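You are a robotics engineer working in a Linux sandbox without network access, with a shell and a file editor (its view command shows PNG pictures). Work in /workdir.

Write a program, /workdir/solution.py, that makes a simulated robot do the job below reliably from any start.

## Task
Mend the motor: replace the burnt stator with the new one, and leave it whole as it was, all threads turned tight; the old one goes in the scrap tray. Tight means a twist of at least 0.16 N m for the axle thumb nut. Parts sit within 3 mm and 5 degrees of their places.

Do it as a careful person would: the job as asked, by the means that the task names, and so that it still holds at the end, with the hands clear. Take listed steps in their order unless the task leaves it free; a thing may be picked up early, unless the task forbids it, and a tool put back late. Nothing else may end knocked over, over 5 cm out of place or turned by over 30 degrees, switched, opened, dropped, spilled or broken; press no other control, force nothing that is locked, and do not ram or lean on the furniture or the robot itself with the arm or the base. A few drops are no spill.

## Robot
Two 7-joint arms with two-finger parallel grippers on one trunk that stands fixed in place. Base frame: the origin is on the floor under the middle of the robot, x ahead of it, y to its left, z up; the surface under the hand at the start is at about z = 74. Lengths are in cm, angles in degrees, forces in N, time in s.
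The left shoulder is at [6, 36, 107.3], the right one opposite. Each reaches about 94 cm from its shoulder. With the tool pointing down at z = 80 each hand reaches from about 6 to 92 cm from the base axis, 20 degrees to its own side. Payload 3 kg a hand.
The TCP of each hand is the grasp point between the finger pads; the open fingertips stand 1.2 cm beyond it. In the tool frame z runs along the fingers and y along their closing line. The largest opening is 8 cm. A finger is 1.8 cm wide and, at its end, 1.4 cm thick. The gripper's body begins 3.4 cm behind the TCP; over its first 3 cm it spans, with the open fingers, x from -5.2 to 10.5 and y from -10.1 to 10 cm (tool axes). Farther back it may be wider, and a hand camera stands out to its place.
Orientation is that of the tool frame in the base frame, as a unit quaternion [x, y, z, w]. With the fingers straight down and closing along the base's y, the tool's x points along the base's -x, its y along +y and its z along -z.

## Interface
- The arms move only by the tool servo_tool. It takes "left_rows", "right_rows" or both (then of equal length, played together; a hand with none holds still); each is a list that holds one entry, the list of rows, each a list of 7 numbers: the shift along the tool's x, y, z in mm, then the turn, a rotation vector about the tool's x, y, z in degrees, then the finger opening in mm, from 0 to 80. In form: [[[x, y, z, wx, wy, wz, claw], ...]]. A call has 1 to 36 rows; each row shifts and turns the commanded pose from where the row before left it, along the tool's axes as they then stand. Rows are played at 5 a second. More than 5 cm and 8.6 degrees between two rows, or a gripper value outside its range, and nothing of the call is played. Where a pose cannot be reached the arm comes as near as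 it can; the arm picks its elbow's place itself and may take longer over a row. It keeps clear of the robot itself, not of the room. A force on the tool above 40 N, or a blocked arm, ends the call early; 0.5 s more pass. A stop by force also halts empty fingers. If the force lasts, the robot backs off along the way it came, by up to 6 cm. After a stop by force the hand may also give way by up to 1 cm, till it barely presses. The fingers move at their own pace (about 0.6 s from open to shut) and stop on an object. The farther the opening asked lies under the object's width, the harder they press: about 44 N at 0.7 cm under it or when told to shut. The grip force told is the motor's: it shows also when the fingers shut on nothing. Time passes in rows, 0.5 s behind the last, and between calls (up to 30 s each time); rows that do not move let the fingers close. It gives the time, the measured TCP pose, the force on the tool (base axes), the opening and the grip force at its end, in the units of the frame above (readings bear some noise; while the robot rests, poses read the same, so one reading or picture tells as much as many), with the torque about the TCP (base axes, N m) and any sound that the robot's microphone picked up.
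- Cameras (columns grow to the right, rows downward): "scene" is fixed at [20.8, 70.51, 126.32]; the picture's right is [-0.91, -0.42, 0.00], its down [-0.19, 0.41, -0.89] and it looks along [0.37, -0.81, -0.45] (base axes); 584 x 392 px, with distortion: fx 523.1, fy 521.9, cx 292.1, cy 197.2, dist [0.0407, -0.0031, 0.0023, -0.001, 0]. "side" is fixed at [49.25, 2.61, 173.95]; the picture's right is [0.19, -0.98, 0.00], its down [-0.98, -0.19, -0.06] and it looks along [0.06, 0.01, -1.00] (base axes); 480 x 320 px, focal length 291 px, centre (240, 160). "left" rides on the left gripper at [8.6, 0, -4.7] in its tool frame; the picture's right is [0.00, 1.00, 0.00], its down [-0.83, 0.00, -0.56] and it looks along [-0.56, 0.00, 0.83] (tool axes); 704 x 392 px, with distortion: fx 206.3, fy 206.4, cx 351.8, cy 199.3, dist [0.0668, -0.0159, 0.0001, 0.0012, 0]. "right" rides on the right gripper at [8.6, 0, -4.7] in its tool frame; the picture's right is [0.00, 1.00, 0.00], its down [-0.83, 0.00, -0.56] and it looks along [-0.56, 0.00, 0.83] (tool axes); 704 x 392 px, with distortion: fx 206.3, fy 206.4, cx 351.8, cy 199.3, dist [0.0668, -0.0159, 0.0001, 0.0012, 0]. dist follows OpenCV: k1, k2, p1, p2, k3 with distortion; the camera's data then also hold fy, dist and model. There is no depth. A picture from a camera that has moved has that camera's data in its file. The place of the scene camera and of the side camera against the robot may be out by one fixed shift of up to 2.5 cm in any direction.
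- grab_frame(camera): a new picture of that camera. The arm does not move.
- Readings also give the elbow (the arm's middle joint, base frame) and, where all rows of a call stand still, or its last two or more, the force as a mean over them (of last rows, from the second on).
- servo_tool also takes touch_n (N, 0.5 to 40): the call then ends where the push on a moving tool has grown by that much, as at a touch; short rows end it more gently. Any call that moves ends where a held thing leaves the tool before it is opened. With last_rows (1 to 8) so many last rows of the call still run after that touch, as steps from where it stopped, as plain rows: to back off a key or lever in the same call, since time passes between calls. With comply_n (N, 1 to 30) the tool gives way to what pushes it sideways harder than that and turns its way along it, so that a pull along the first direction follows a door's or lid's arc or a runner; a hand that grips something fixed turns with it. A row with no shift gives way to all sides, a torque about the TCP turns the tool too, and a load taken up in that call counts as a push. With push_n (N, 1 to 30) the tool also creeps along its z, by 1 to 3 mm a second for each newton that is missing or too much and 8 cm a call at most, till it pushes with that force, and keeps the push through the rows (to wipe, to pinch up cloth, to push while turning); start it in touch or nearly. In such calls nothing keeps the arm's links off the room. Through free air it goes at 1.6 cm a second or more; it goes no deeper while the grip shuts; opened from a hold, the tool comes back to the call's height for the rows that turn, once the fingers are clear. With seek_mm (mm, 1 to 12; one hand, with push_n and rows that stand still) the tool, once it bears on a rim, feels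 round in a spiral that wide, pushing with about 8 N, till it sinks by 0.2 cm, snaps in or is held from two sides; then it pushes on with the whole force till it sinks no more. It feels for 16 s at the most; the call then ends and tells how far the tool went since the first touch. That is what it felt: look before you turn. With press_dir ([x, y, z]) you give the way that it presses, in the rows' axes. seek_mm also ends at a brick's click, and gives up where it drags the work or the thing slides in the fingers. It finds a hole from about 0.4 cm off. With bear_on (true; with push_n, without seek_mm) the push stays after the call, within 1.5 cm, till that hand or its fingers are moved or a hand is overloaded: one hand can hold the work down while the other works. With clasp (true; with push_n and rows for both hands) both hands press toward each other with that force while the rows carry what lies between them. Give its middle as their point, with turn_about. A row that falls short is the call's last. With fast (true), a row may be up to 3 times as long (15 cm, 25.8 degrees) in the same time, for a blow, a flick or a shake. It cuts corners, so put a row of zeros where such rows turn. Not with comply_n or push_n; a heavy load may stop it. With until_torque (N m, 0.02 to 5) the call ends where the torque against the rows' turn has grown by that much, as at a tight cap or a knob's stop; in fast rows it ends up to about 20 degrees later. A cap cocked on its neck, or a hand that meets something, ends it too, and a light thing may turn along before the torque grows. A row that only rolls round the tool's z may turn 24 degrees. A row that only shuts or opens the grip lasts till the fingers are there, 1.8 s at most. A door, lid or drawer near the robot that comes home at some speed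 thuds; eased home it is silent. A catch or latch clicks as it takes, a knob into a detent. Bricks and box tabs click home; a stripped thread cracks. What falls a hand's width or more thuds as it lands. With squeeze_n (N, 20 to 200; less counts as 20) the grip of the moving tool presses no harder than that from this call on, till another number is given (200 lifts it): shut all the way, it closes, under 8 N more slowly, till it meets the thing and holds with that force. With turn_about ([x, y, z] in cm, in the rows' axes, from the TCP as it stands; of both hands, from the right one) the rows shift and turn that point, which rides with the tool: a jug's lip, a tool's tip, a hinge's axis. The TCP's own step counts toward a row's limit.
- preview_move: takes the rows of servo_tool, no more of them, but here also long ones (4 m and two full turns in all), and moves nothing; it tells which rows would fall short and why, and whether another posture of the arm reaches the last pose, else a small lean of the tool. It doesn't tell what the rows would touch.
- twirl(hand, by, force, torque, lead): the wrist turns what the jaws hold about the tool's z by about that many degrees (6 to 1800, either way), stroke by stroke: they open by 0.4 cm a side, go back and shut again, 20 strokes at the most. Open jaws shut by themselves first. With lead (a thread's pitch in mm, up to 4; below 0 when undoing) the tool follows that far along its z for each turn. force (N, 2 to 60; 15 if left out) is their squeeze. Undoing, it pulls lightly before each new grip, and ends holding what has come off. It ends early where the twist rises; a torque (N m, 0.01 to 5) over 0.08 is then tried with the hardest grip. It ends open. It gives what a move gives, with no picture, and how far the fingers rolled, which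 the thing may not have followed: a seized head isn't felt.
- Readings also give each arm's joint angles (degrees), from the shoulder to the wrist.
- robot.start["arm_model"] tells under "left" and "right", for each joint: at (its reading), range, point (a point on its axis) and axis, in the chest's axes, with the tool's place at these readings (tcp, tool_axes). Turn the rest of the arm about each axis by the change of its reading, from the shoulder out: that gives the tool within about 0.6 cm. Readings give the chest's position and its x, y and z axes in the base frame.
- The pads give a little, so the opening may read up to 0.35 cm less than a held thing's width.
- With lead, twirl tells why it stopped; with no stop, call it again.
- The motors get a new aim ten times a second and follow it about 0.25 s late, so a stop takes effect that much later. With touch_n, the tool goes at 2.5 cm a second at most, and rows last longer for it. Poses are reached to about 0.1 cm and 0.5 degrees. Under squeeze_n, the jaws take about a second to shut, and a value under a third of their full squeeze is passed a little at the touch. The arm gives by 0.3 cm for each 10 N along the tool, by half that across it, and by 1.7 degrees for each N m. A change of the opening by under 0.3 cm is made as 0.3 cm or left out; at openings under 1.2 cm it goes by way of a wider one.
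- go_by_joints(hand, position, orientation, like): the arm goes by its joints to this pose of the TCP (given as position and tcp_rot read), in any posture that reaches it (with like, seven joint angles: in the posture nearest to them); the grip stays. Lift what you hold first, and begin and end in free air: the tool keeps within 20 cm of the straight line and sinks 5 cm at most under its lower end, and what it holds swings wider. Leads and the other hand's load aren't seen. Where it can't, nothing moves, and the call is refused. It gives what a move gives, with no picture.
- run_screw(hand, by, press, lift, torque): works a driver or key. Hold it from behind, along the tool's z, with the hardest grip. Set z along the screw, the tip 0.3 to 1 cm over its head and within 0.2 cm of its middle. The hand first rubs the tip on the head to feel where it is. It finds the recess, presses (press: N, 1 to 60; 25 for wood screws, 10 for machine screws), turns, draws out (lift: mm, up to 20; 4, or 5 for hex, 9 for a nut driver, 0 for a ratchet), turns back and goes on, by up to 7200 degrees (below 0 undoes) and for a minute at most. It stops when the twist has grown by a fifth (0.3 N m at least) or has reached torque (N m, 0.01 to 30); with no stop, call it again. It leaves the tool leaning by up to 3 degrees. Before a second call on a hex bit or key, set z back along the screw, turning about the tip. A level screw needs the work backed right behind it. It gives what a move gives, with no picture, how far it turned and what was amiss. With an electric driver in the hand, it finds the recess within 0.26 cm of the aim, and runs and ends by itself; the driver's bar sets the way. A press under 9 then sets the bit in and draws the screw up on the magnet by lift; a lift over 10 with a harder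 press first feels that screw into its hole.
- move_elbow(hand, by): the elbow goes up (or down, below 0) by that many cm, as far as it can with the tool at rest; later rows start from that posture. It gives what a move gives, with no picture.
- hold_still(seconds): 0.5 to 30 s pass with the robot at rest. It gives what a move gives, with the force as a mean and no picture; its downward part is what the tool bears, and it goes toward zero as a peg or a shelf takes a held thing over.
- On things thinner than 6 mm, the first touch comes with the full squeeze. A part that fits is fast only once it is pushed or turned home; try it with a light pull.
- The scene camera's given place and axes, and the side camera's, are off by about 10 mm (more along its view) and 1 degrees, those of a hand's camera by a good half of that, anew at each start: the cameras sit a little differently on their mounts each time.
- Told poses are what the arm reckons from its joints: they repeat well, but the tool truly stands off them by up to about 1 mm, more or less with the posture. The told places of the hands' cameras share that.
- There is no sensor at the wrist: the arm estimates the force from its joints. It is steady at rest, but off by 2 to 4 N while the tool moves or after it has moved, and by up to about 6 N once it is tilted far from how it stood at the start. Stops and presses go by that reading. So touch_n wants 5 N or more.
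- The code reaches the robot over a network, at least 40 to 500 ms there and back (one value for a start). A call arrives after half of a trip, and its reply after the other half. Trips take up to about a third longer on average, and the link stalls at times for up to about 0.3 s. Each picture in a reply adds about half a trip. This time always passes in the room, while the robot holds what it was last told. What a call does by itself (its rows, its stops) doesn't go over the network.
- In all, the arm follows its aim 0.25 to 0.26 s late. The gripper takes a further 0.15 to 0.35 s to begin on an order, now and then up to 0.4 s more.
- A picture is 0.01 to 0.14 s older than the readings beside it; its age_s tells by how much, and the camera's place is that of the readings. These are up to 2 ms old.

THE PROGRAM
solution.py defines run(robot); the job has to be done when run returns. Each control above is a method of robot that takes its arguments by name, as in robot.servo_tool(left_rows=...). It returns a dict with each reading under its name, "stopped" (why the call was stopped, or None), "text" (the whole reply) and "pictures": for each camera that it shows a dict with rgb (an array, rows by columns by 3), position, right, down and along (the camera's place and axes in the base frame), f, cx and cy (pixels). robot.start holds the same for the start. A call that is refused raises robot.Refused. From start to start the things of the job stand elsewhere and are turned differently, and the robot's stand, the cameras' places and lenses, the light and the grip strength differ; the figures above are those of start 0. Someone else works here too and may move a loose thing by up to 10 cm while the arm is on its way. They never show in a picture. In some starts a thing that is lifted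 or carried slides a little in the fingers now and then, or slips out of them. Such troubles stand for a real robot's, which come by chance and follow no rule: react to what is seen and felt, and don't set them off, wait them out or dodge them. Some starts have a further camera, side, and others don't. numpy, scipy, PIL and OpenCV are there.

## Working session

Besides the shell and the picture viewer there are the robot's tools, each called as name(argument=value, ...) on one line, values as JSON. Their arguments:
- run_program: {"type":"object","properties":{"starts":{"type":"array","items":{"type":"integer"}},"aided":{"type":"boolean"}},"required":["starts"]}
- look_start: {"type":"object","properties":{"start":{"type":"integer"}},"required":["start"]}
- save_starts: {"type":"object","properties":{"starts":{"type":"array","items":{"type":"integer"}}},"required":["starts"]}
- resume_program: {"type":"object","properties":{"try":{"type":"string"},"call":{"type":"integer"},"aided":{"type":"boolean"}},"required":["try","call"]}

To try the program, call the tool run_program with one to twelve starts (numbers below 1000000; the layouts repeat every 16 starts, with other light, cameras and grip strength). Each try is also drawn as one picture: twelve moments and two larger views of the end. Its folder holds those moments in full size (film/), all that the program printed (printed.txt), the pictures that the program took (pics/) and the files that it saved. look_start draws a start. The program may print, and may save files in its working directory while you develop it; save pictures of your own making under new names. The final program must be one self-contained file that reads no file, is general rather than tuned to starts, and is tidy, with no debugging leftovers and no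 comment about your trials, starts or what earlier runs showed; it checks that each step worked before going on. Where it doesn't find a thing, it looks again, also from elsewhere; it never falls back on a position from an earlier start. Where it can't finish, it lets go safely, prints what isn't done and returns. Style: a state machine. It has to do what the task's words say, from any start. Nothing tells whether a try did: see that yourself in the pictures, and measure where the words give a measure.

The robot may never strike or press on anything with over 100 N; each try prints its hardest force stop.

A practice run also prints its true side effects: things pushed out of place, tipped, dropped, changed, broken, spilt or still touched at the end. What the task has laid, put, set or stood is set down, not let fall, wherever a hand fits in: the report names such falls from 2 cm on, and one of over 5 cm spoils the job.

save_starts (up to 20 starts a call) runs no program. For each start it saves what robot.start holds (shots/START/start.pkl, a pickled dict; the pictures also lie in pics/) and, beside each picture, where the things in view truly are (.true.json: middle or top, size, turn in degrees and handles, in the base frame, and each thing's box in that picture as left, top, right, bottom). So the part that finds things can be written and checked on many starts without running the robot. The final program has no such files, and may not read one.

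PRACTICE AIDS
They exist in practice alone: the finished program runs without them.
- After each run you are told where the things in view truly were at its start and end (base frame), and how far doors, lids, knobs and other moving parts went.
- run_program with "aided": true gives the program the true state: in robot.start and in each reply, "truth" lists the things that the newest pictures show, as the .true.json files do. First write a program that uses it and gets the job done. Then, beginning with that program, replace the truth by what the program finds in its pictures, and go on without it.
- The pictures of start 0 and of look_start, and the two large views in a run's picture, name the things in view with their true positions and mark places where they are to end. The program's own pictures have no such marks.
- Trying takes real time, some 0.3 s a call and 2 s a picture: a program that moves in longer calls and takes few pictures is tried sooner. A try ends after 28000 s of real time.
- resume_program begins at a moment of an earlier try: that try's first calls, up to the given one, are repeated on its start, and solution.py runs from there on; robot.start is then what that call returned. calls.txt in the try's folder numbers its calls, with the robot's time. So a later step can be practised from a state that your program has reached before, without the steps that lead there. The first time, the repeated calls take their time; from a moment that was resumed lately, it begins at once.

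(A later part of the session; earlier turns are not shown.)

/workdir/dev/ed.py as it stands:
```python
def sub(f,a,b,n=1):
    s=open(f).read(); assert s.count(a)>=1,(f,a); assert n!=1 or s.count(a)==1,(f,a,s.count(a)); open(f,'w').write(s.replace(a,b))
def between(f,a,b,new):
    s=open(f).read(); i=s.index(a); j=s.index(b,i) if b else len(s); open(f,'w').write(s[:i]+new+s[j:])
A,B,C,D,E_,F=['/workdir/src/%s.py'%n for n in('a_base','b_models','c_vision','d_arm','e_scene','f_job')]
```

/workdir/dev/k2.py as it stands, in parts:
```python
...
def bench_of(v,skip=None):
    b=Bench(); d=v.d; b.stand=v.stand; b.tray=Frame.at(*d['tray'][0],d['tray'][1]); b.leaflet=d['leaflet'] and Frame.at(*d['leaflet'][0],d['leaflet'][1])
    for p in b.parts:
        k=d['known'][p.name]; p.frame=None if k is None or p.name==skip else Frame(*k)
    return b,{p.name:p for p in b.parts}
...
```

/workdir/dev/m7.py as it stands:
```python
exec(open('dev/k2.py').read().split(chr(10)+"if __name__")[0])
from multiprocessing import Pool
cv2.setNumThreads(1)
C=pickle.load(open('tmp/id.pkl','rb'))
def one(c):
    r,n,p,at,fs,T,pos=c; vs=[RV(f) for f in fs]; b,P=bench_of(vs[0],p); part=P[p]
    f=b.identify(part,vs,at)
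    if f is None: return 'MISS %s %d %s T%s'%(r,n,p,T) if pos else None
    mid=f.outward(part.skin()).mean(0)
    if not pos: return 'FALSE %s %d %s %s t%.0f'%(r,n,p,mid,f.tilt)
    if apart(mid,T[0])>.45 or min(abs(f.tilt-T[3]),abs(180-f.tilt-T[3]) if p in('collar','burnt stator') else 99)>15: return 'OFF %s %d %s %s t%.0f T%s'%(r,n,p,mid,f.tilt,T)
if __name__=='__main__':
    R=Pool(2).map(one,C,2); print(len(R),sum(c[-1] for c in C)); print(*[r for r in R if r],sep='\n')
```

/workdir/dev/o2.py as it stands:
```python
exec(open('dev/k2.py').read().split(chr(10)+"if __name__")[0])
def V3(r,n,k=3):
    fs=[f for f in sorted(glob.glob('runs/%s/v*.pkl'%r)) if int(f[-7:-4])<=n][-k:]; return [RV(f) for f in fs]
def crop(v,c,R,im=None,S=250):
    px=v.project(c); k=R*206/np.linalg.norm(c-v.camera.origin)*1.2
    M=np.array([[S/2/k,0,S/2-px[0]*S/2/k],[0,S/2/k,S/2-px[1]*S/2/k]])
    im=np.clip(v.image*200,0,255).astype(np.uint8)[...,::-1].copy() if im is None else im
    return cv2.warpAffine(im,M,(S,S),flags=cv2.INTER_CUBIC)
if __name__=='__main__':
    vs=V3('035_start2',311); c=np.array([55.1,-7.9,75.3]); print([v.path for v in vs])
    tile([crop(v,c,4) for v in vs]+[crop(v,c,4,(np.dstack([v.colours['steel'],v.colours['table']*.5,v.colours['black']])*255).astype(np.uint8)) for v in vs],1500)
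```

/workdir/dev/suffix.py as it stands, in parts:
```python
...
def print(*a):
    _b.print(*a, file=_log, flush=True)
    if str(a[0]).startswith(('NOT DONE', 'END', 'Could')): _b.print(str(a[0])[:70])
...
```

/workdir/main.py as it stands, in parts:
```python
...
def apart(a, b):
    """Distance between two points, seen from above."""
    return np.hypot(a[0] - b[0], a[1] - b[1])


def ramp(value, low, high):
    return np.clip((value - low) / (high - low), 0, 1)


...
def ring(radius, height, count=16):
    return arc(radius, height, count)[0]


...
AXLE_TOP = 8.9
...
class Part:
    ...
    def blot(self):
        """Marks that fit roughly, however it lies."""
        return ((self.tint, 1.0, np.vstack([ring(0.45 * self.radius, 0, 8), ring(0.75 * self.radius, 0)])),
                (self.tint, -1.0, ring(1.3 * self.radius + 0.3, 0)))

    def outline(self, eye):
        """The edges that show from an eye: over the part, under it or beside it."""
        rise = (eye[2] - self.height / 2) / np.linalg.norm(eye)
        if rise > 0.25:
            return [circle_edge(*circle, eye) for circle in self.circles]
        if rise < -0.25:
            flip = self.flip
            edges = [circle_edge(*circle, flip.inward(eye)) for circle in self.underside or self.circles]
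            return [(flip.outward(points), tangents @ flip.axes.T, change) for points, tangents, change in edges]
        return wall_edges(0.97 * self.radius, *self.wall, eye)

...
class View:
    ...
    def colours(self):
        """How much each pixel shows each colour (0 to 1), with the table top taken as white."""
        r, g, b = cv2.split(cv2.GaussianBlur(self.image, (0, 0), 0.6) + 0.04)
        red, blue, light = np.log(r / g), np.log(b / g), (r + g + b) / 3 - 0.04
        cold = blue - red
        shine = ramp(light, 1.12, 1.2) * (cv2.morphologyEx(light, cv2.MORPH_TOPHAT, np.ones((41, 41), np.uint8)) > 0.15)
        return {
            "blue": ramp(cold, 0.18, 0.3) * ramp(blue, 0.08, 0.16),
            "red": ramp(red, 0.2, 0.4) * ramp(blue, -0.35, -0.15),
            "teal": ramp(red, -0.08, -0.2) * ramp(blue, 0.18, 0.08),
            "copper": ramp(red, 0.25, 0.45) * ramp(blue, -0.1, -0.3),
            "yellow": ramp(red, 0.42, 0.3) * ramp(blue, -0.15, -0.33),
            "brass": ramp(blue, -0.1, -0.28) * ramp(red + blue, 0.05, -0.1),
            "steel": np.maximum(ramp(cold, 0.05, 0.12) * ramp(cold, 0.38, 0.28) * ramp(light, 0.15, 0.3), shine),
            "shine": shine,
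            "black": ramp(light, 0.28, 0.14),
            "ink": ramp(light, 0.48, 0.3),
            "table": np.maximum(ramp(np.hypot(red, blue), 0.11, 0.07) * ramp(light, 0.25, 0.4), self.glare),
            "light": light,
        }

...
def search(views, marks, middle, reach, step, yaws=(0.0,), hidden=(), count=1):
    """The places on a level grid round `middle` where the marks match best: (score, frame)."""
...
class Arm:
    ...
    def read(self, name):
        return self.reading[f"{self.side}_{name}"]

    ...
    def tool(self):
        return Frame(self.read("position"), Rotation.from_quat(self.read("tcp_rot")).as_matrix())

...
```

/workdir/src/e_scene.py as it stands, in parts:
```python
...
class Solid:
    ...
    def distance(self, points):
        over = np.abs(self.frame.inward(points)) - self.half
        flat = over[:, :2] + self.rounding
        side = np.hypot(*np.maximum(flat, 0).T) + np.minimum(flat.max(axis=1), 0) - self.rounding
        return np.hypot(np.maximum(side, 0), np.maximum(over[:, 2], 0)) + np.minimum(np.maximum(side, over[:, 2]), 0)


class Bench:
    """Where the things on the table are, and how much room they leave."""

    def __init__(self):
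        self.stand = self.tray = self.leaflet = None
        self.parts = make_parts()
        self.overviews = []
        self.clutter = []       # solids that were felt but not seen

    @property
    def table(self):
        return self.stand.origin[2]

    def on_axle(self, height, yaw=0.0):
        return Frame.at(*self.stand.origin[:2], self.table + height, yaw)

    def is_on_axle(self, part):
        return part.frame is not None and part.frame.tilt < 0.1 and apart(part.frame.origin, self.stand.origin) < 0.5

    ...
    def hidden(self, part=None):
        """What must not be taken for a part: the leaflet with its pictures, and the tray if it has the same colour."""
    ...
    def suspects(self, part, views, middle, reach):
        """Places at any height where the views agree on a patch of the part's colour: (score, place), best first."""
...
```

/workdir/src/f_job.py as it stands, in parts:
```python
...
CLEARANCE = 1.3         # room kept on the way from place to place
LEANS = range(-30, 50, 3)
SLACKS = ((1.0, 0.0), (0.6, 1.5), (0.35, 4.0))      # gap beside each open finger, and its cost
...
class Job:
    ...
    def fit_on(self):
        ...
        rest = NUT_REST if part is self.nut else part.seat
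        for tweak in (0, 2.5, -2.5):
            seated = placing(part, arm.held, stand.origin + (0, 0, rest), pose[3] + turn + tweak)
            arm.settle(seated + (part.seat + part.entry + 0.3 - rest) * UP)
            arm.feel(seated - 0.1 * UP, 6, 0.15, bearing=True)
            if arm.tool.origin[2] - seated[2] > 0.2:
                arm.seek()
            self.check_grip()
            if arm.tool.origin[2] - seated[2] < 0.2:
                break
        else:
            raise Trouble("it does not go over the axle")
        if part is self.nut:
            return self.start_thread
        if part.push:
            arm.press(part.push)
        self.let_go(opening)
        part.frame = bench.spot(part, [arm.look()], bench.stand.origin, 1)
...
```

View /workdir/tmp/a.png

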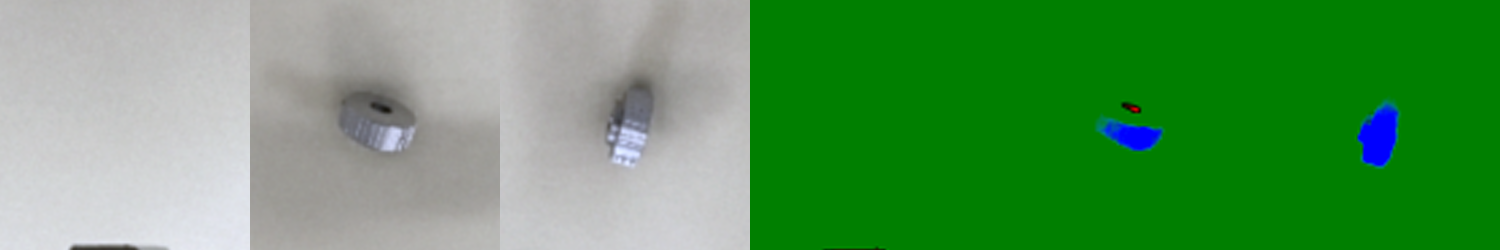

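```bash
cd /workdir && python3 - <<'P'
exec(open('dev/ed.py').read())
between(E_,'    def suspects(self','    def identify','''    def suspects(self, part, views, middle, reach):
        """Places at any height where the views agree on a patch of the part's colour: (score, place), best first.

        A patch on the open table counts more, since no known thing accounts for it.
        """
        solids, found = self.solids(but=part), []
        for height in np.arange(0.5, AXLE_TOP + 1, 0.4):
            level = np.array([*middle[:2], self.table + height])
            for score, frame in search(views, part.blot, level, reach, 0.3, hidden=self.hidden(part), count=5):
                gap = min(solid.distance(frame.origin[None])[0] for solid in solids)
                rests = part.height / 4 < min(height, gap) < part.radius + 0.5
                if score > 0.2 and (rests or apart(frame.origin, self.stand.origin) < 0.6):
                    found.append((score + 0.25 * (gap > part.radius + 1.5), frame.origin))
        return sorted(found, key=lambda suspect: apart(suspect[1], middle) / 100 - suspect[0])

''')
P
cat > dev/o3.py <<'P'
exec(open('dev/o2.py').read().split(chr(10)+"if __name__")[0])
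import re
from multiprocessing import Pool
cv2.setNumThreads(1)
def firsts(pat):
    """first far views of every find, with the true place"""
    for log in sorted(glob.glob('runs/%s/log.txt'%pat)):
        d=os.path.dirname(log); fs=sorted(glob.glob(d+'/v*.pkl')); txt=open(log).read()
        for m in re.finditer(r'\[(\d+) t\d+\] find ([a-z ]+)\n(?:.*\n)*?   identify v(\d+) .* at \[([^\]]*)\].* T (.*)',txt):
            a,b=int(m.group(1)),int(m.group(3)); sel=[f for f in fs if a<int(f[-7:-4])<=b]
            if m.group(5)=='None' or a<40: continue
            yield d,a,m.group(2),sel,eval(m.group(5))
def one(c):
    d,a,p,sel,T=c; vs=[RV(f) for f in sel]; z0=vs[0].tool.origin
    far=[v for v in vs[:3] if np.linalg.norm(v.tool.origin[:2]-z0[:2])<1.0 and v.tool.origin[2]>89] or vs[:1]
    b,P=bench_of(far[0],p); S=b.suspects(P[p],far,far[0].tool.origin,19); out=[]
    for s,q in S:
        if all(np.linalg.norm(q-o)>2 for _,o in out): out.append((s,q))
    rank=[k for k,(s,q) in enumerate(out) if apart(q,T[0])<1.8]
    return (rank[0] if rank else 99),'%s %d %s T%s d%.0f views %d %s'%(d[5:],a,p,T,apart(far[0].tool.origin,T[0]),len(far),[round(float(s),2) for s,q in out[:6]])
if __name__=='__main__':
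    C=[c for pat in sys.argv[1:] for c in firsts(pat)]; R=Pool(2).map(one,C,2)
    print(len(R),np.bincount([min(r,5) for r,_ in R])); print(*['%d %s'%x for x in R if x[0]>0],sep='\n')
P
OMP_NUM_THREADS=1 python3 dev/o3.py '035_*' '033_*' '024_*'
```

```text
123 [116   1   1   1   0   4]
99 035_start5 191 new stator T([54.8, -16.0], 73.4, -89.0, 90) d3 views 2 []
1 035_start9 151 burnt stator T([51.8, 10.2], 74.4, -63.0, 0) d3 views 2 [0.61, 0.59, 0.58, 0.51, 0.5, 0.47]
99 035_start9 218 new stator T([58.8, -27.6], 73.8, -120.0, 90) d0 views 3 []
3 033_start154 195 bell T([55.9, -11.7], 72.9, 121.0, 90) d19 views 2 [0.51, 0.58, 0.48, 0.53, 0.36, 0.37]
99 024_start21 125 bell T([63.0, 26.7], 74.0, 152.0, 0) d24 views 2 [0.21]
99 024_start21 323 new stator T([63.0, -18.7], 73.1, 90.0, 90) d0 views 3 []
2 024_start31 111 thumb nut T([77.8, -33.0], 74.0, -43.0, 0) d21 views 2 [0.77, 0.63, 0.72, 0.55, 0.46, 0.55]
```

```bash
cd /workdir && OMP_NUM_THREADS=1 python3 dev/m7.py; for r in 035_start1 035_start12; do grep -B7 "does not go over" runs/$r/log.txt | sed 's/  */ /g' | cut -c1-200; done
```

```text
132 75
MISS 023_start19 1394 bell T([46.7, -26.5], 72.9, -91.0, 90)
 grasp [ 70.52 -26.1 75.76 -0.06 0. ] 7.6 right
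 spot v182 bell [ 70.54 -26.09 74.06] y45.2 t0 T ([70.5, -26.1], 74.0, -76.0, 0)
[187 t359] fit_on bell
 load v190 True [-0.02 0. 1.69] -> [-0.05 -0.04 1.69] turn 0.7 [70.58 -6.08 84.36] y29.4 t0 T ([70.5, -6.0], 84.3, -91.0, 0) stand d [0.06 0.01] 0.84 yaw -15 gap 5.57
 press seek [70.57 -6.01 81.13] under 5.38 ['ch: [-0.01, 0.01, -2.14]']
 press seek [70.51 -6.04 81.16] under 5.41 ['ch: [-0.04, -0.05, 0.02]']
 press seek [70.59 -6.02 81.15] under 5.40 ['ouch: [0.0, -0.02, 0.02]']
Setback in 'fit_on' (bell): it does not go over the axle
--
 grasp [ 60.2 -10.23 75.76 -6.32 0. ] 7.6 right
 spot v223 bell [ 60.19 -10.21 74.06] y39.3 t0 T ([60.1, -10.2], 74.0, -81.0, 0)
[230 t450] fit_on bell
 load v234 True [-0.03 0. 1.66] -> [-0.03 -0. 1.66] turn 1.0 [70.59 -6.08 84.41] y28.7 t0 T ([70.6, -6.1], 84.3, -91.0, 0) stand d [0.04 0.02] 0.83 yaw -15 gap 5.60
 press seek [70.47 -6.02 81.17] under 5.45 ['h: [-0.05, -0.01, -2.05]']
 press seek [70.48 -6.04 81.2 ] under 5.48 ['ch: [-0.05, -0.03, 0.01]']
 press seek [70.5 -6. 81.18] under 5.46 ['touch: [-0.01, 0.0, 0.0]']
Setback in 'fit_on' (bell): it does not go over the axle
 grasp [64.61 -0.72 75.5 22.46 0. ] 3.62 right
 spot v369 collar [64.65 -0.71 74.1 ] y-0.0 t0 T ([64.5, -0.8], 74.0, -112.0, 0)
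[377 t682] fit_on collar
 load v380 True [-0.03 0. 1.42] -> [0.03 0.05 1.42] turn 0.0 [ 80.58 -10.87 84.36] y-0.0 t0 T ([80.5, -11.0], 84.2, -88.0, 1) stand d [0.05 0.02] 0.79 yaw 22 gap 1.60
 press seek [ 80.6 -10.98 82.77] under 7.25 ['h: [-0.07, -0.01, -1.69]']
 press seek [ 80.58 -10.99 82.78] under 7.26 ['h: [-0.07, -0.02, -1.67]']
 press seek [ 80.6 -10.99 82.74] under 7.22 ['h: [-0.08, -0.05, -1.68]']
Setback in 'fit_on' (collar): it does not go over the axle
```

```bash
cd /workdir && python3 - <<'P'
exec(open('dev/ed.py').read())
between(B,'    @property\n    def blot','    def outline','''    def blot(self, colour):
        """Marks that fit roughly, however it lies."""
        return ((colour, 1.0, np.vstack([ring(0.45 * self.radius, 0, 8), ring(0.75 * self.radius, 0)])),
                (colour, -1.0, ring(1.3 * self.radius + 0.3, 0)))

''')
between(E_,'    def suspects(self','    def identify','''    def suspects(self, part, views, middle, reach):
        """Places at any height where the views agree on a patch like the part: (score, place), best first.

        On the open table, where no known thing accounts for a patch, it counts more and may have any colour.
        """
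        solids, found = self.solids(but=part), []
        for height, colour in product(np.arange(0.5, AXLE_TOP + 1, 0.4), (part.tint, "foreign")):
            if colour == "foreign" and height > part.radius + 0.5:
                continue
            level = np.array([*middle[:2], self.table + height])
            for score, frame in search(views, part.blot(colour), level, reach, 0.3, hidden=self.hidden(part), count=5):
                gap = min(solid.distance(frame.origin[None])[0] for solid in solids)
                in_the_open = gap > part.radius + 1.5
                rests = part.height / 4 < min(height, gap) < part.radius + 0.5
                if colour == "foreign":
                    found += [(score, frame.origin)] * bool(score > 0.4 and rests and in_the_open)
                elif score > 0.2 and (rests or apart(frame.origin, self.stand.origin) < 0.6):
                    found.append((score + 0.25 * in_the_open, frame.origin))
        return sorted(found, key=lambda suspect: apart(suspect[1], middle) / 100 - suspect[0])

''')
sub(C,'''        return {
            "blue"''','''        table = np.maximum(ramp(np.hypot(red, blue), 0.11, 0.07) * ramp(light, 0.25, 0.4), self.glare)
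        return {
            "blue"''')
sub(C,'''            "table": np.maximum(ramp(np.hypot(red, blue), 0.11, 0.07) * ramp(light, 0.25, 0.4), self.glare),
''','''            "table": table,
            "foreign": 1 - table,
''')
sub(F,'''            if arm.tool.origin[2] - seated[2] < 0.2:
                break''','''            if arm.tool.origin[2] - seated[2] < (0.2 if part is self.nut else SAG):
                break''')
sub(F,'''LEANS = range''','''SAG = 0.75              # how far a part may have slid down between the fingers
LEANS = range''')
P
OMP_NUM_THREADS=1 python3 dev/o3.py '035_*' '033_*' '024_*'; OMP_NUM_THREADS=1 python3 dev/m7.py
```

```text
123 [119   1   1   1   0   1]
1 035_start9 151 burnt stator T([51.8, 10.2], 74.4, -63.0, 0) d3 views 2 [0.61, 0.59, 0.58, 0.51, 0.5, 0.47]
3 033_start154 195 bell T([55.9, -11.7], 72.9, 121.0, 90) d19 views 2 [0.51, 0.58, 0.48, 0.53, 0.36, 0.37]
99 024_start21 125 bell T([63.0, 26.7], 74.0, 152.0, 0) d24 views 2 [0.21]
2 024_start31 111 thumb nut T([77.8, -33.0], 74.0, -43.0, 0) d21 views 2 [0.77, 0.63, 0.72, 0.55, 0.46, 0.55]
132 75
```

```bash
cd /workdir; ls; wc -l src/*; cat build.sh; cat src/a_base.py
```

```text
__pycache__
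build.sh
dev
main.py
pics
runs
shots
solution.py
src
start0
tmp
  109 src/a_base.py
  186 src/b_models.py
  246 src/c_vision.py
  241 src/d_arm.py
  216 src/e_scene.py
  667 src/f_job.py
 1665 total
#!/bin/bash
cd /workdir; python3 - "$1" <<'P'
import glob,sys
s='\n\n'.join(open(f).read().strip('\n')+'\n' for f in sorted(glob.glob('src/[a-f]_*.py')))
open('main.py','w').write(s)
open('solution.py','w').write(s+(open('dev/suffix.py').read() if sys.argv[1]=='dev' else ''))
P
python3 -m py_compile solution.py && python3 -m pyflakes main.py 2>/dev/null; wc -l main.py
"""Mend the motor: take it apart, scrap the burnt stator, rebuild it round the new one.

Lengths are in cm and angles in degrees, in the robot's base frame. A hand's pose is
(x, y, z, yaw, lean): the TCP, its turn about the vertical, its lean about the closing line.
"""
from contextlib import suppress
from dataclasses import dataclass
from functools import cached_property, lru_cache
from itertools import islice, product

import cv2
import numpy as np
from scipy.spatial.transform import Rotation


class Trouble(Exception):
    """A step did not work out and has to be tried again."""


class OutOfReach(Trouble):
    """The arm fell short of a pose."""


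# ---------------------------------------------------------------- geometry

class Frame:
    """A place and an orientation."""

    def __init__(self, origin, axes):
        self.origin = np.array(origin, float)
        self.axes = np.array(axes, float)

    @classmethod
    def at(cls, x, y, z, yaw=0.0, pitch=0.0):
        return cls((x, y, z), Rotation.from_euler("ZY", (yaw, pitch), degrees=True).as_matrix())

    def __matmul__(self, inner):
        return Frame(self.outward(inner.origin), self.axes @ inner.axes)

    def inverse(self):
        return Frame(self.inward(np.zeros(3)), self.axes.T)

    def outward(self, points):
        return np.asarray(points) @ self.axes.T + self.origin

    def inward(self, points):
        return (np.asarray(points) - self.origin) @ self.axes

    @property
    def yaw(self):
        return np.degrees(np.arctan2(self.axes[1, 0], self.axes[0, 0]))

    @property
    def tilt(self):
        return np.degrees(np.arccos(np.clip(self.axes[2, 2], -1, 1)))


def turned(rotation_vector):
    return Rotation.from_rotvec(rotation_vector, degrees=True).as_matrix()


def wrap(angle, period=360.0):
    return (angle + period / 2) % period - period / 2


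def apart(a, b):
    """Distance between two points, seen from above."""
    return np.hypot(a[0] - b[0], a[1] - b[1])


def ramp(value, low, high):
    return np.clip((value - low) / (high - low), 0, 1)


def arc(radius, height, count, start=0.0, end=360.0):
    """Points on a level arc, and their tangents."""
    angle = np.radians(start + (end - start) * (np.arange(count) + 0.5) / count)
    cos, sin, zero = np.cos(angle), np.sin(angle), np.zeros(count)
    return np.c_[radius * cos, radius * sin, zero + height], np.c_[-sin, cos, zero]


def ring(radius, height, count=16):
    return arc(radius, height, count)[0]


def sides(corners, spacing, trim=0.0):
    """For each side of an anticlockwise polygon: points on it, its direction, its outward normal."""
    corners = np.array(corners, float)
    for a, b in zip(corners, np.roll(corners, -1, axis=0)):
        length = np.linalg.norm(b - a)
        along = (b - a) / length
        count = max(2, round((length - 2 * trim) / spacing))
        steps = trim + (length - 2 * trim) * (np.arange(count) + 0.5) / count
        yield a + steps[:, None] * along, along, np.array([along[1], -along[0]])


def rectangle(half_x, half_y, x=0.0, y=0.0):
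    return [(x + half_x, y - half_y), (x + half_x, y + half_y), (x - half_x, y + half_y), (x - half_x, y - half_y)]


def border(corners, offset, spacing):
    """Points that run round a polygon, so far outside it."""
    return np.vstack([points + offset * out for points, _, out in sides(corners, spacing, max(0.0, -offset))])


def raised(points, height):
    return np.c_[points, np.full(len(points), height)]
```

```bash
cd /workdir; cat src/b_models.py src/c_vision.py
```

```text
# ---------------------------------------------------------------- what the things look like
# Marks are (colour, weight, points): where a thing shows a colour or, weighted below 0, must not.
# Edges carry the way that the colour changes across them, from inside to outside.

BRIGHTER, DARKER = (0.4, 0.5, 0.1), (-0.4, -0.5, -0.1)
REDDER, LESS_RED = (1.0, -0.5, -0.5), (-1.0, 0.5, 0.5)
LESS_YELLOW, ANY = (-0.6, -0.4, 1.0), (0.0, 0.0, 0.0)

TABLE_ABOUT = 74.0
PLATE = (4.47, 9.47, 0.7)
CLAMP, CLAMP_PLACES = (1.76, 0.66, 3.78), (6.64, -4.43)
AXLE_TOP = 8.9
PITCH = 0.125
TRAY, TRAY_WALL, TRAY_FLOOR = (5.5, 6.5, 3.0), 0.7, 0.4
LEAFLET_HALF, LEAFLET_LENGTH, LEAFLET_SLOPE = 21.0, 30.0, 61.5
LEAFLET_PRINTS = (
    ((5.85, 3.05), (19.85, 3.05), (19.85, 9.65), (5.85, 9.65)),
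    ((-9.4, 6.7), (0.9, 2.55), (4.35, 5.55), (-6.0, 8.8)),
    ((-19.6, 20.15), (-12.75, 17.65), (-10.6, 19.4), (-17.5, 21.55)),
    ((3.2, 19.0), (7.3, 19.0), (7.3, 21.9), (3.2, 21.9)),
)


@dataclass(eq=False)
class Part:
    """A round part of the motor. Its frame lies in the middle of its underside."""
    name: str
    radius: float
    height: float
    wall: tuple             # heights between which it has its full radius
    width: float            # across the flats
    flats: tuple            # angle of the first flat, and from one to the next
    seat: float             # height over the table when fitted
    entry: float            # height over the seat at which its bore has to be in line
    tint: str               # the colour that gives it away
    least_tint: float       # how much of that colour, and
    least_share: float      # how much of its outline a picture has to show
    marks: tuple
    circles: tuple          # (radius, height, which stretch shows, colour change)
    underside: tuple = ()   # its circles when upside down, if they differ
    play: float = 0.0       # how far over its seat it may stick
    period: float = 15.0    # turn after which it looks the same
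    home: float = 0.0       # its turn against the stand when fitted
    push: float = 0.0       # force that snaps it home, in N
    frame: Frame = None     # where it lies; None while it is in a hand or missing

    @property
    def flip(self):
        return Frame.at(0, 0, self.height, 0, 180)

    def blot(self, colour):
        """Marks that fit roughly, however it lies."""
        return ((colour, 1.0, np.vstack([ring(0.45 * self.radius, 0, 8), ring(0.75 * self.radius, 0)])),
                (colour, -1.0, ring(1.3 * self.radius + 0.3, 0)))

    def outline(self, eye):
        """The edges that show from an eye: over the part, under it or beside it."""
        rise = (eye[2] - self.height / 2) / np.linalg.norm(eye)
        if rise > 0.25:
            return [circle_edge(*circle, eye) for circle in self.circles]
        if rise < -0.25:
            flip = self.flip
            edges = [circle_edge(*circle, flip.inward(eye)) for circle in self.underside or self.circles]
            return [(flip.outward(points), tangents @ flip.axes.T, change) for points, tangents, change in edges]
        return wall_edges(0.97 * self.radius, *self.wall, eye)

    def skin(self):
        return np.vstack([ring(self.radius * share, height, count)
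                          for share, count in ((0.1, 2), (0.55, 12), (1.0, 24)) for height in (0, self.height)])

    def flat_yaws(self):
        """The yaws at which a hand's fingers meet two flats."""
        first, step = self.flats
        return (self.frame.yaw + first) % step + np.arange(-270, 270, step)


def make_parts():
    stator = dict(radius=2.38, height=1.4, wall=(0.1, 1.3), width=4.6, flats=(0, 30), seat=4.8, entry=1.2, play=1.3)
    burnt = Part(
        "burnt stator", **stator,
        tint="black", least_tint=0.55, least_share=0.4,
        marks=(("black", 1.0, ring(1.75, 1.35)), ("black", -0.5, ring(3.3, 0.7)), ("red", -0.5, ring(1.75, 1.4)),
               ("teal", -0.7, ring(1.13, 1.36))),
        circles=((2.35, 0.05, "near", BRIGHTER), (2.28, 1.25, "far", BRIGHTER)))
    new = Part(
        "new stator", **stator, period=360, home=180,
        tint="copper", least_tint=0.2, least_share=0.58,
        marks=(("teal", 0.5, ring(1.13, 1.36)), ("copper", 0.5, ring(1.75, 1.33))),
        circles=((0.923, 1.364, "all", BRIGHTER), (1.344, 1.35, "all", REDDER),
                 (2.19, 1.21, "near", LESS_RED), (2.173, 1.318, "far", LESS_RED)))
    bell = Part(
        "bell", radius=2.9, height=2.3, wall=(0.0, 2.0), width=5.6, flats=(15, 30), seat=4.7, entry=3.05, play=3.0,
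        period=60, home=30, push=30,
        tint="red", least_tint=0.2, least_share=0.47,
        marks=(("red", 0.7, ring(2.5, 2.0)), ("red", 0.3, ring(0.8, 2.3)), ("red", -0.8, ring(3.8, 1.4))),
        circles=((2.806, 1.44, "near", LESS_RED), (2.698, 2.009, "far", LESS_RED), (2.317, 2.035, "near", REDDER),
                 (1.125, 2.284, "near", DARKER), (0.361, 2.275, "all", REDDER)),
        underside=((2.8, 2.3, "all", ANY), (2.35, 2.3, "all", ANY), (2.75, 0.3, "near", ANY)))
    collar = Part(
        "collar", radius=0.9, height=0.9, wall=(0.0, 0.87), width=1.62, flats=(22.5, 45), seat=7.0, entry=2.0,
        tint="brass", least_tint=0.55, least_share=0.62,
        marks=(("brass", 0.7, ring(0.66, 0.9)), ("shine", 0.5, ring(0.66, 0.9)), ("brass", 0.3, ring(0.66, 0.2)),
               ("brass", -0.7, ring(1.8, 0.45)), ("teal", -1.0, ring(1.3, 0.9))),
        circles=((0.399, 0.871, "all", BRIGHTER), (0.872, 0.848, "far", LESS_YELLOW),
                 (0.858, -0.014, "near", LESS_YELLOW)))
    nut = Part(
        "thumb nut", radius=1.4, height=1.3, wall=(0.3, 1.28), width=2.52, flats=(22.5, 45), seat=7.9, entry=1.0,
        play=1.0,
        tint="steel", least_tint=0.45, least_share=0.65,
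        marks=(("steel", 0.6, ring(0.9, 1.3)), ("black", 0.4, ring(0.2, 1.3, 6)), ("black", -0.5, ring(0.9, 1.3)),
               ("steel", -0.3, ring(2.4, 0.65))),
        circles=((0.402, 1.274, "all", BRIGHTER), (1.358, 1.271, "all", ANY), (1.381, 0.289, "near", ANY)),
        underside=((0.402, 1.3, "all", BRIGHTER), (0.78, 1.3, "all", ANY), (1.37, 1.0, "all", ANY),
                   (1.37, 0.02, "near", ANY)))
    return burnt, new, bell, collar, nut


def circle_edge(radius, height, stretch, change, eye):
    bearing = np.degrees(np.arctan2(eye[1], eye[0]))
    half = np.degrees(np.arccos(min(1.0, radius / max(np.hypot(eye[0], eye[1]), 1e-6))))
    start, end = {"all": (0, 360), "near": (-0.85 * half, 0.85 * half), "far": (half, 360 - half)}[stretch]
    count = max(2, round((end - start) / 360 * (16 + 20 * radius)))
    return *arc(radius, height, count, bearing + start, bearing + end), change


def wall_edges(radius, low, high, eye):
    """The outline of a drum that is seen from the side."""
    bearing = np.degrees(np.arctan2(eye[1], eye[0]))
    half = np.degrees(np.arccos(min(1.0, radius / np.hypot(eye[0], eye[1]))))
    flanks = np.vstack([arc(radius, height, 2, bearing - 2 * half, bearing + 2 * half)[0]
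                        for height in np.arange(low + 0.1, high, 0.1)])
    return [(flanks, np.tile([0, 0, 1.0], (len(flanks), 1)), ANY),
            *(circle_edge(radius, height, "near", ANY, eye) for height in (low, high))]


def box_edges(corners, low, high, change, eye, trim):
    """The outline of a block: the foot of the sides that face the eye, the top of the others."""
    return [(raised(points, low if (eye[:2] - points[0]) @ out > 0 else high),
             np.tile([*along, 0], (len(points), 1)), change)
            for points, along, out in sides(corners, 0.4, trim)]


def plate_outline(eye):
    return box_edges(rectangle(*PLATE[:2]), 0, PLATE[2], BRIGHTER, eye, 0.5)


def stand_outline(eye):
    return plate_outline(eye) + [edge for y in CLAMP_PLACES for edge in box_edges(
        rectangle(*CLAMP[:2], y=y), CLAMP[2], CLAMP[2], DARKER, eye, 0.15)]


def motor_outline(eye):
    circles = ((2.8, 6.1, "near", LESS_RED), (2.8, 6.57, "far", LESS_RED),
               (1.36, 9.2, "all", ANY), (0.42, 9.2, "all", BRIGHTER))
    return stand_outline(eye) + [circle_edge(*circle, eye) for circle in circles]


def tray_outline(eye):
    """The rim of the sides that face away; of the others the ends of the foot, clear of the label."""
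    rims, feet = (sides(rectangle(TRAY[0] - inset, TRAY[1] - inset), 0.25, 1.2) for inset in (0.07, 0.3))
    edges = []
    for (rim, along, out), (foot, _, _) in zip(rims, feet):
        facing = (eye[:2] - foot[0]) @ out > 0.08 * eye[2]
        points = raised(foot[np.abs(foot @ along) > 3.1], 0.05) if facing else raised(rim, TRAY[2] - 0.05)
        edges.append((points, np.tile([*along, 0], (len(points), 1)), LESS_RED))
    return edges


def on_leaflet(points):
    """From places on the leaflet (to the right, up the slope) to its frame, which lies at its foot."""
    right, up = np.asarray(points, float).T
    slope = np.radians(LEAFLET_SLOPE)
    return np.c_[up * np.cos(slope), -right, up * np.sin(slope)]


PLATE_MARKS = (("blue", 1.0, raised(border(rectangle(*PLATE[:2]), -0.7, 1.5), PLATE[2])),
               ("blue", -1.0, raised(border(rectangle(*PLATE[:2]), 1.0, 1.5), 0.0)))
MOTOR_MARKS = (*((colour, 0.85 * weight, points) for colour, weight, points in PLATE_MARKS),
               ("red", 0.15, ring(2.55, 6.5)))
TRAY_MARKS = (("red", 0.6, raised(border(rectangle(*TRAY[:2]), -0.6, 1.5), TRAY[2])),
              ("red", 0.4, raised(border(rectangle(*TRAY[:2]), -0.6, 1.5), 0.0)),
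              ("red", -0.8, raised(border(rectangle(*TRAY[:2]), 1.3, 1.5), TRAY[2] / 2)))
LEAFLET_MARKS = tuple(("ink", weight, on_leaflet(np.vstack([border(p, offset, 1.5) for p in LEAFLET_PRINTS])))
                      for weight, offset in ((1.0, -0.6), (-1.0, 0.8)))


# ---------------------------------------------------------------- vision

MOUNT_SPREAD = (0.7, 0.7, 0.7, 0.6, 0.6, 0.6)
FIXED = (0, 0, 0, 0, 0, 0)
NEARLY_FIXED = (0.3, 0.3, 0, 0, 0, 0.5)
SLIDING = (1, 1, 0, 0, 0, 0)
SLIDING_TURNING = (1, 1, 0, 0, 0, 5)
FLOATING = (1, 1, 0.5, 0, 0, 0)
TUMBLING = (1, 1, 1, 20, 20, 20)
ON_AXLE = (0.03, 0.03, 0.5, 0, 0, 0)
CLOSING_IN = (7, 4, 2.5, 1.5)               # how far round an outline its edges are sought, in pixels
ATTITUDES = [(yaw, tilt) for tilt, step in ((0, 360), (30, 60), (60, 45), (90, 45), (120, 45), (150, 60), (180, 360))
             for yaw in range(0, 360, step)]


class View:
    """A picture of a hand's camera. The mount holds how that camera sits off its told place."""

    def __init__(self, picture, mount, fingers):
        rgb = picture["rgb"].astype(np.float32)
        patch = rgb[20:235:4, 120:584:4].reshape(-1, 3)
        patch = patch[at_most(np.ptp(patch, axis=1) / (patch.max(axis=1) + 1), 0.4)]
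        patch = patch[at_most(patch.max(axis=1), 245)]
        level = patch.sum(axis=1)
        self.image = rgb / np.median(patch[level >= np.median(level)], axis=0)
        self.blurred = {1.0: self.image}
        self.glare = rgb.max(axis=2) > 248
        u, _, v = np.linalg.svd(np.array([picture["right"], picture["down"], picture["along"]], float).T)
        self.told = Frame(picture["position"], u @ v)
        self.focal = np.array([picture["f"], picture.get("fy", picture["f"])])
        self.centre = np.array([picture["cx"], picture["cy"]]) - 0.5
        self.distortion = np.array(picture.get("dist", np.zeros(5)), float)
        self.mount = mount
        self.fingers = fingers

    @property
    def camera(self):
        return self.told @ Frame(self.mount[:3], turned(self.mount[3:]))

    def project(self, points):
        """Pixels of points; those outside the field of view land far off the picture."""
        local = self.camera.inward(points)
        x, y = (local[..., k] / np.maximum(local[..., 2], 1e-3) for k in (0, 1))
        r2 = np.minimum(x * x + y * y, 4.0)
        k1, k2, p1, p2, k3 = self.distortion
        gain = 1 + r2 * (k1 + r2 * (k2 + r2 * k3))
        bent = np.stack([x * gain + 2 * p1 * x * y + p2 * (r2 + 2 * x * x),
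                         y * gain + 2 * p2 * x * y + p1 * (r2 + 2 * y * y)], axis=-1)
        return np.clip(bent * self.focal + self.centre, -5000, 5000)

    @cached_property
    def colours(self):
        """How much each pixel shows each colour (0 to 1), with the table top taken as white."""
        r, g, b = cv2.split(cv2.GaussianBlur(self.image, (0, 0), 0.6) + 0.04)
        red, blue, light = np.log(r / g), np.log(b / g), (r + g + b) / 3 - 0.04
        cold = blue - red
        shine = ramp(light, 1.12, 1.2) * (cv2.morphologyEx(light, cv2.MORPH_TOPHAT, np.ones((41, 41), np.uint8)) > 0.15)
        table = np.maximum(ramp(np.hypot(red, blue), 0.11, 0.07) * ramp(light, 0.25, 0.4), self.glare)
        return {
            "blue": ramp(cold, 0.18, 0.3) * ramp(blue, 0.08, 0.16),
            "red": ramp(red, 0.2, 0.4) * ramp(blue, -0.35, -0.15),
            "teal": ramp(red, -0.08, -0.2) * ramp(blue, 0.18, 0.08),
            "copper": ramp(red, 0.25, 0.45) * ramp(blue, -0.1, -0.3),
            "yellow": ramp(red, 0.42, 0.3) * ramp(blue, -0.15, -0.33),
            "brass": ramp(blue, -0.1, -0.28) * ramp(red + blue, 0.05, -0.1),
            "steel": np.maximum(ramp(cold, 0.05, 0.12) * ramp(cold, 0.38, 0.28) * ramp(light, 0.15, 0.3), shine),
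            "shine": shine,
            "black": ramp(light, 0.28, 0.14),
            "ink": ramp(light, 0.48, 0.3),
            "table": table,
            "foreign": 1 - table,
            "light": light,
        }

    def clear_of(self, bodies):
        """Which pixels show neither the fingers nor one of these convex bodies."""
        clear = np.ones(self.glare.shape, np.float32)
        for points in (*self.fingers, *bodies):
            points = points[self.camera.inward(points)[:, 2] > 1]
            if len(points) > 2:
                cv2.fillConvexPoly(clear, cv2.convexHull(self.project(points).astype(np.int32)), 0)
        return clear

    def sample(self, colour, points):
        return pick(self.colours[colour], np.atleast_2d(self.project(points)))

    def find_edges(self, points, tangents, changes, radius):
        """The strongest edge across each point of an outline: its pixel, its normal, its weight."""
        pixels = self.project(points)
        along = self.project(points + 0.01 * tangents) - pixels
        along /= np.maximum(np.linalg.norm(along, axis=1, keepdims=True), 1e-9)
        normals = np.c_[-along[:, 1], along[:, 0]]
        scale = max(1.0, radius / 5)
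        if scale not in self.blurred:
            self.blurred[scale] = cv2.GaussianBlur(self.image, (0, 0), 0.7 * scale)
        image = self.blurred[scale]
        steps = np.arange(-radius / scale - 1, radius / scale + 1.01, 0.25) * scale
        line = pixels[:, None] + steps[:, None] * normals[:, None]
        profile = sum(pick(image, line + k * along[:, None], cv2.INTER_CUBIC) for k in (-1, 0, 1)) / 3
        slope, steps = profile[:, 6:] - profile[:, :-6], steps[3:-3]
        strength = np.where(changes.any(axis=1)[:, None], (slope * changes[:, None]).sum(axis=2),
                            np.linalg.norm(slope, axis=2) / np.sqrt(3))
        best = np.clip((strength * (1 - 0.3 * (steps / radius) ** 2)).argmax(axis=1), 1, len(steps) - 2)
        before, peak, after = (strength[np.arange(len(best)), best + k] for k in (-1, 0, 1))
        summit = np.clip((before - after) / np.minimum(before - 2 * peak + after, -1e-9), -4, 4) / 8
        offset = steps[best] + summit * scale
        inside = ((pixels > 4) & (pixels < np.array(self.glare.shape[::-1]) - 5)).all(axis=1)
        weight = ramp(peak, 0.015, 0.1) * (np.abs(offset) < radius) * inside
        return pixels + offset[:, None] * normals, normals, weight, inside


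def at_most(values, limit):
    """Which values keep under a limit; a fifth of them at least."""
    return values <= max(limit, np.percentile(values, 20))


def pick(image, pixels, method=cv2.INTER_LINEAR):
    pixels = pixels.astype(np.float32)
    grid = pixels.reshape(len(pixels), -1, 2)
    values = cv2.remap(image.astype(np.float32, copy=False), grid, None, method)
    return values.reshape(pixels.shape[:-1] + image.shape[2:])


def match(views, marks, frame):
    return np.mean([sum(weight * view.sample(colour, frame.outward(points)).mean()
                        for colour, weight, points in marks) for view in views])


def search(views, marks, middle, reach, step, yaws=(0.0,), hidden=(), count=1):
    """The places on a level grid round `middle` where the marks match best: (score, frame)."""
    cells = round(reach / step)
    rim = int(max(np.hypot(*points[:, :2].T).max() for _, _, points in marks) / step) + 2
    axis = np.arange(-cells - rim, cells + rim + 1) * step
    grid = np.stack(np.meshgrid(axis, axis, [0.0], indexing="ij"), axis=-1)[:, :, 0] + middle
    masks = [view.clear_of(hidden) for view in views]
    rise = step if step > 0.4 else 0.05

    @lru_cache(None)
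    def pixels(level):
        return [view.project(grid + (0, 0, level * rise)) for view in views]

    @lru_cache(None)
    def layer(colour, level):
        seen = sum(pick(mask, at) for mask, at in zip(masks, pixels(level)))
        shown = sum(pick(view.colours[colour] * mask, at) for view, mask, at in zip(views, masks, pixels(level)))
        return shown / np.maximum(seen, (len(views) + 1) / 2)

    size = 2 * cells + 1
    best, best_yaw = np.full((size, size), -1.0), np.zeros((size, size))
    for yaw in yaws:
        score = np.zeros((size, size), np.float32)
        for colour, weight, points in marks:
            for i, j, level in np.round(Frame.at(0, 0, 0, yaw).outward(points) / (step, step, rise)).astype(int):
                score += weight / len(points) * layer(colour, level)[rim + i:rim + i + size, rim + j:rim + j + size]
        best_yaw[score > best] = yaw
        best = np.maximum(best, score)
    found = []
    for _ in range(count):
        i, j = np.unravel_index(best.argmax(), best.shape)
        found.append((best[i, j], Frame.at(*grid[rim + i, rim + j], best_yaw[i, j])))
        cv2.circle(best, (int(j), int(i)), max(2, rim // 2), -1.0, -1)
    return found


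def fit(views, outline, frame, spread, radii, mount_spread=FIXED):
    """Move a frame, and the mount that the views share, till the outline lies on the pictures' edges.

    The spreads tell how far each may be out, in shift and turn. Gives the frame and the share of
    the outline that has found its edge.
    """
    spreads = np.array([*spread, *mount_spread], float)
    free, mount = spreads > 0, views[0].mount
    moved = np.zeros(6)

    def misses(view, points, pixels, normals):
        return ((view.project(points) - pixels) * normals).sum(axis=1)

    for radius in radii:
        found = []
        for view in views:
            edges = outline(frame.inward(view.camera.origin))
            local, tangents = (np.vstack([edge[k] for edge in edges]) for k in (0, 1))
            changes = np.vstack([np.tile(edge[2], (len(edge[0]), 1)) for edge in edges])
            found.append((view, local, *view.find_edges(
                frame.outward(local), tangents @ frame.axes.T, changes, radius)))
        for _ in range(3 if free.any() else 0):
            stiffness = np.diag((0.25 * radius / spreads[free]) ** 2)
            pull = stiffness @ np.r_[moved, mount][free]
            for view, local, pixels, normals, weight, _ in found:
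                points, camera = frame.outward(local), view.camera
                miss = misses(view, points, pixels, normals)
                slope = np.stack([misses(view, points + 1e-3 * e, pixels, normals) - miss for e in np.eye(3)], 1) * 1e3
                rows = np.c_[slope, np.radians(np.cross(points - frame.origin, slope)), -slope @ camera.axes,
                             -np.radians(np.cross(points - camera.origin, slope)) @ camera.axes][:, free]
                weight = weight / (1 + (miss / (0.2 * radius)) ** 2)
                stiffness = stiffness + rows.T @ (rows * weight[:, None])
                pull = pull + rows.T @ (weight * miss)
            change = np.zeros(12)
            change[free] = -np.linalg.solve(stiffness, pull)
            frame = Frame(frame.origin + change[:3], turned(change[3:6]) @ frame.axes)
            moved += change[:6]
            mount += change[6:]
    hits = sum(((np.abs(misses(view, frame.outward(local), pixels, normals)) < 0.9) & (weight > 0.1)).sum()
               for view, local, pixels, normals, weight, _ in found)
    return frame, hits / max(20, sum(inside.sum() for *_, inside in found))


def round_profile(view, colour, frame, radii, height):
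    """A colour, degree by degree round a frame's axis."""
    return np.mean([view.sample(colour, frame.outward(arc(r, height, 360, -0.5, 359.5)[0])) for r in radii], axis=0)


def phase(profile, count):
    """The angle of the first of `count` evenly spaced peaks."""
    return np.degrees(np.angle(profile @ np.exp(1j * count * np.radians(np.arange(360))))) / count


def with_turn(view, part, frame):
    """The frame turned onto the bell's spokes, or onto the stator's marked tooth; None without a mark."""
    turn = 0.0
    if part.period == 60:
        turn = phase(round_profile(view, "red", frame, (1.5, 1.7, 1.9, 2.1), 1.9), 6)
    elif part.period == 360:
        radii = (1.4, 1.55, 1.7, 1.85, 2.0)
        yellow = round_profile(view, "yellow", frame, radii, 1.42)
        yellow = np.mean([np.roll(yellow, k) for k in range(-3, 4)], axis=0)
        if yellow.max() < 0.35:
            return None
        mark = yellow.argmax()
        tooth = phase(-np.minimum(round_profile(view, "light", frame, radii, 1.3), 0.5), 12) + 15
        turn = mark + wrap(tooth - mark, 30)
    return frame @ Frame.at(0, 0, 0, turn)


def fit_tumbled(views, part, place):
    """The frame of a part that lies at a place in any attitude, and the share of its outline that fits."""
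    starts = [Frame.at(*place, *attitude) @ Frame.at(0, 0, -depth * part.height)
              for attitude, depth in product(ATTITUDES, (0.4, 0.9))]
    radii = (25, 16, 9, 5, 3) if part.radius > 2 else (6, 5, 3)
    rough = [fit(views, part.outline, start, TUMBLING, radii) for start in starts]
    frame, share = max((fit(views, part.outline, frame, TUMBLING, (3, 2, 1.5))
                        for frame, _ in sorted(rough, key=lambda result: -result[1])[:10]), key=lambda result: result[1])
    if not part.underside:
        up, down = sorted((frame, frame @ part.flip), key=lambda frame: frame.tilt)
        frame = with_turn(max(views, key=lambda view: up.inward(view.camera.origin)[2]), part, up) or down
    return frame, share
```

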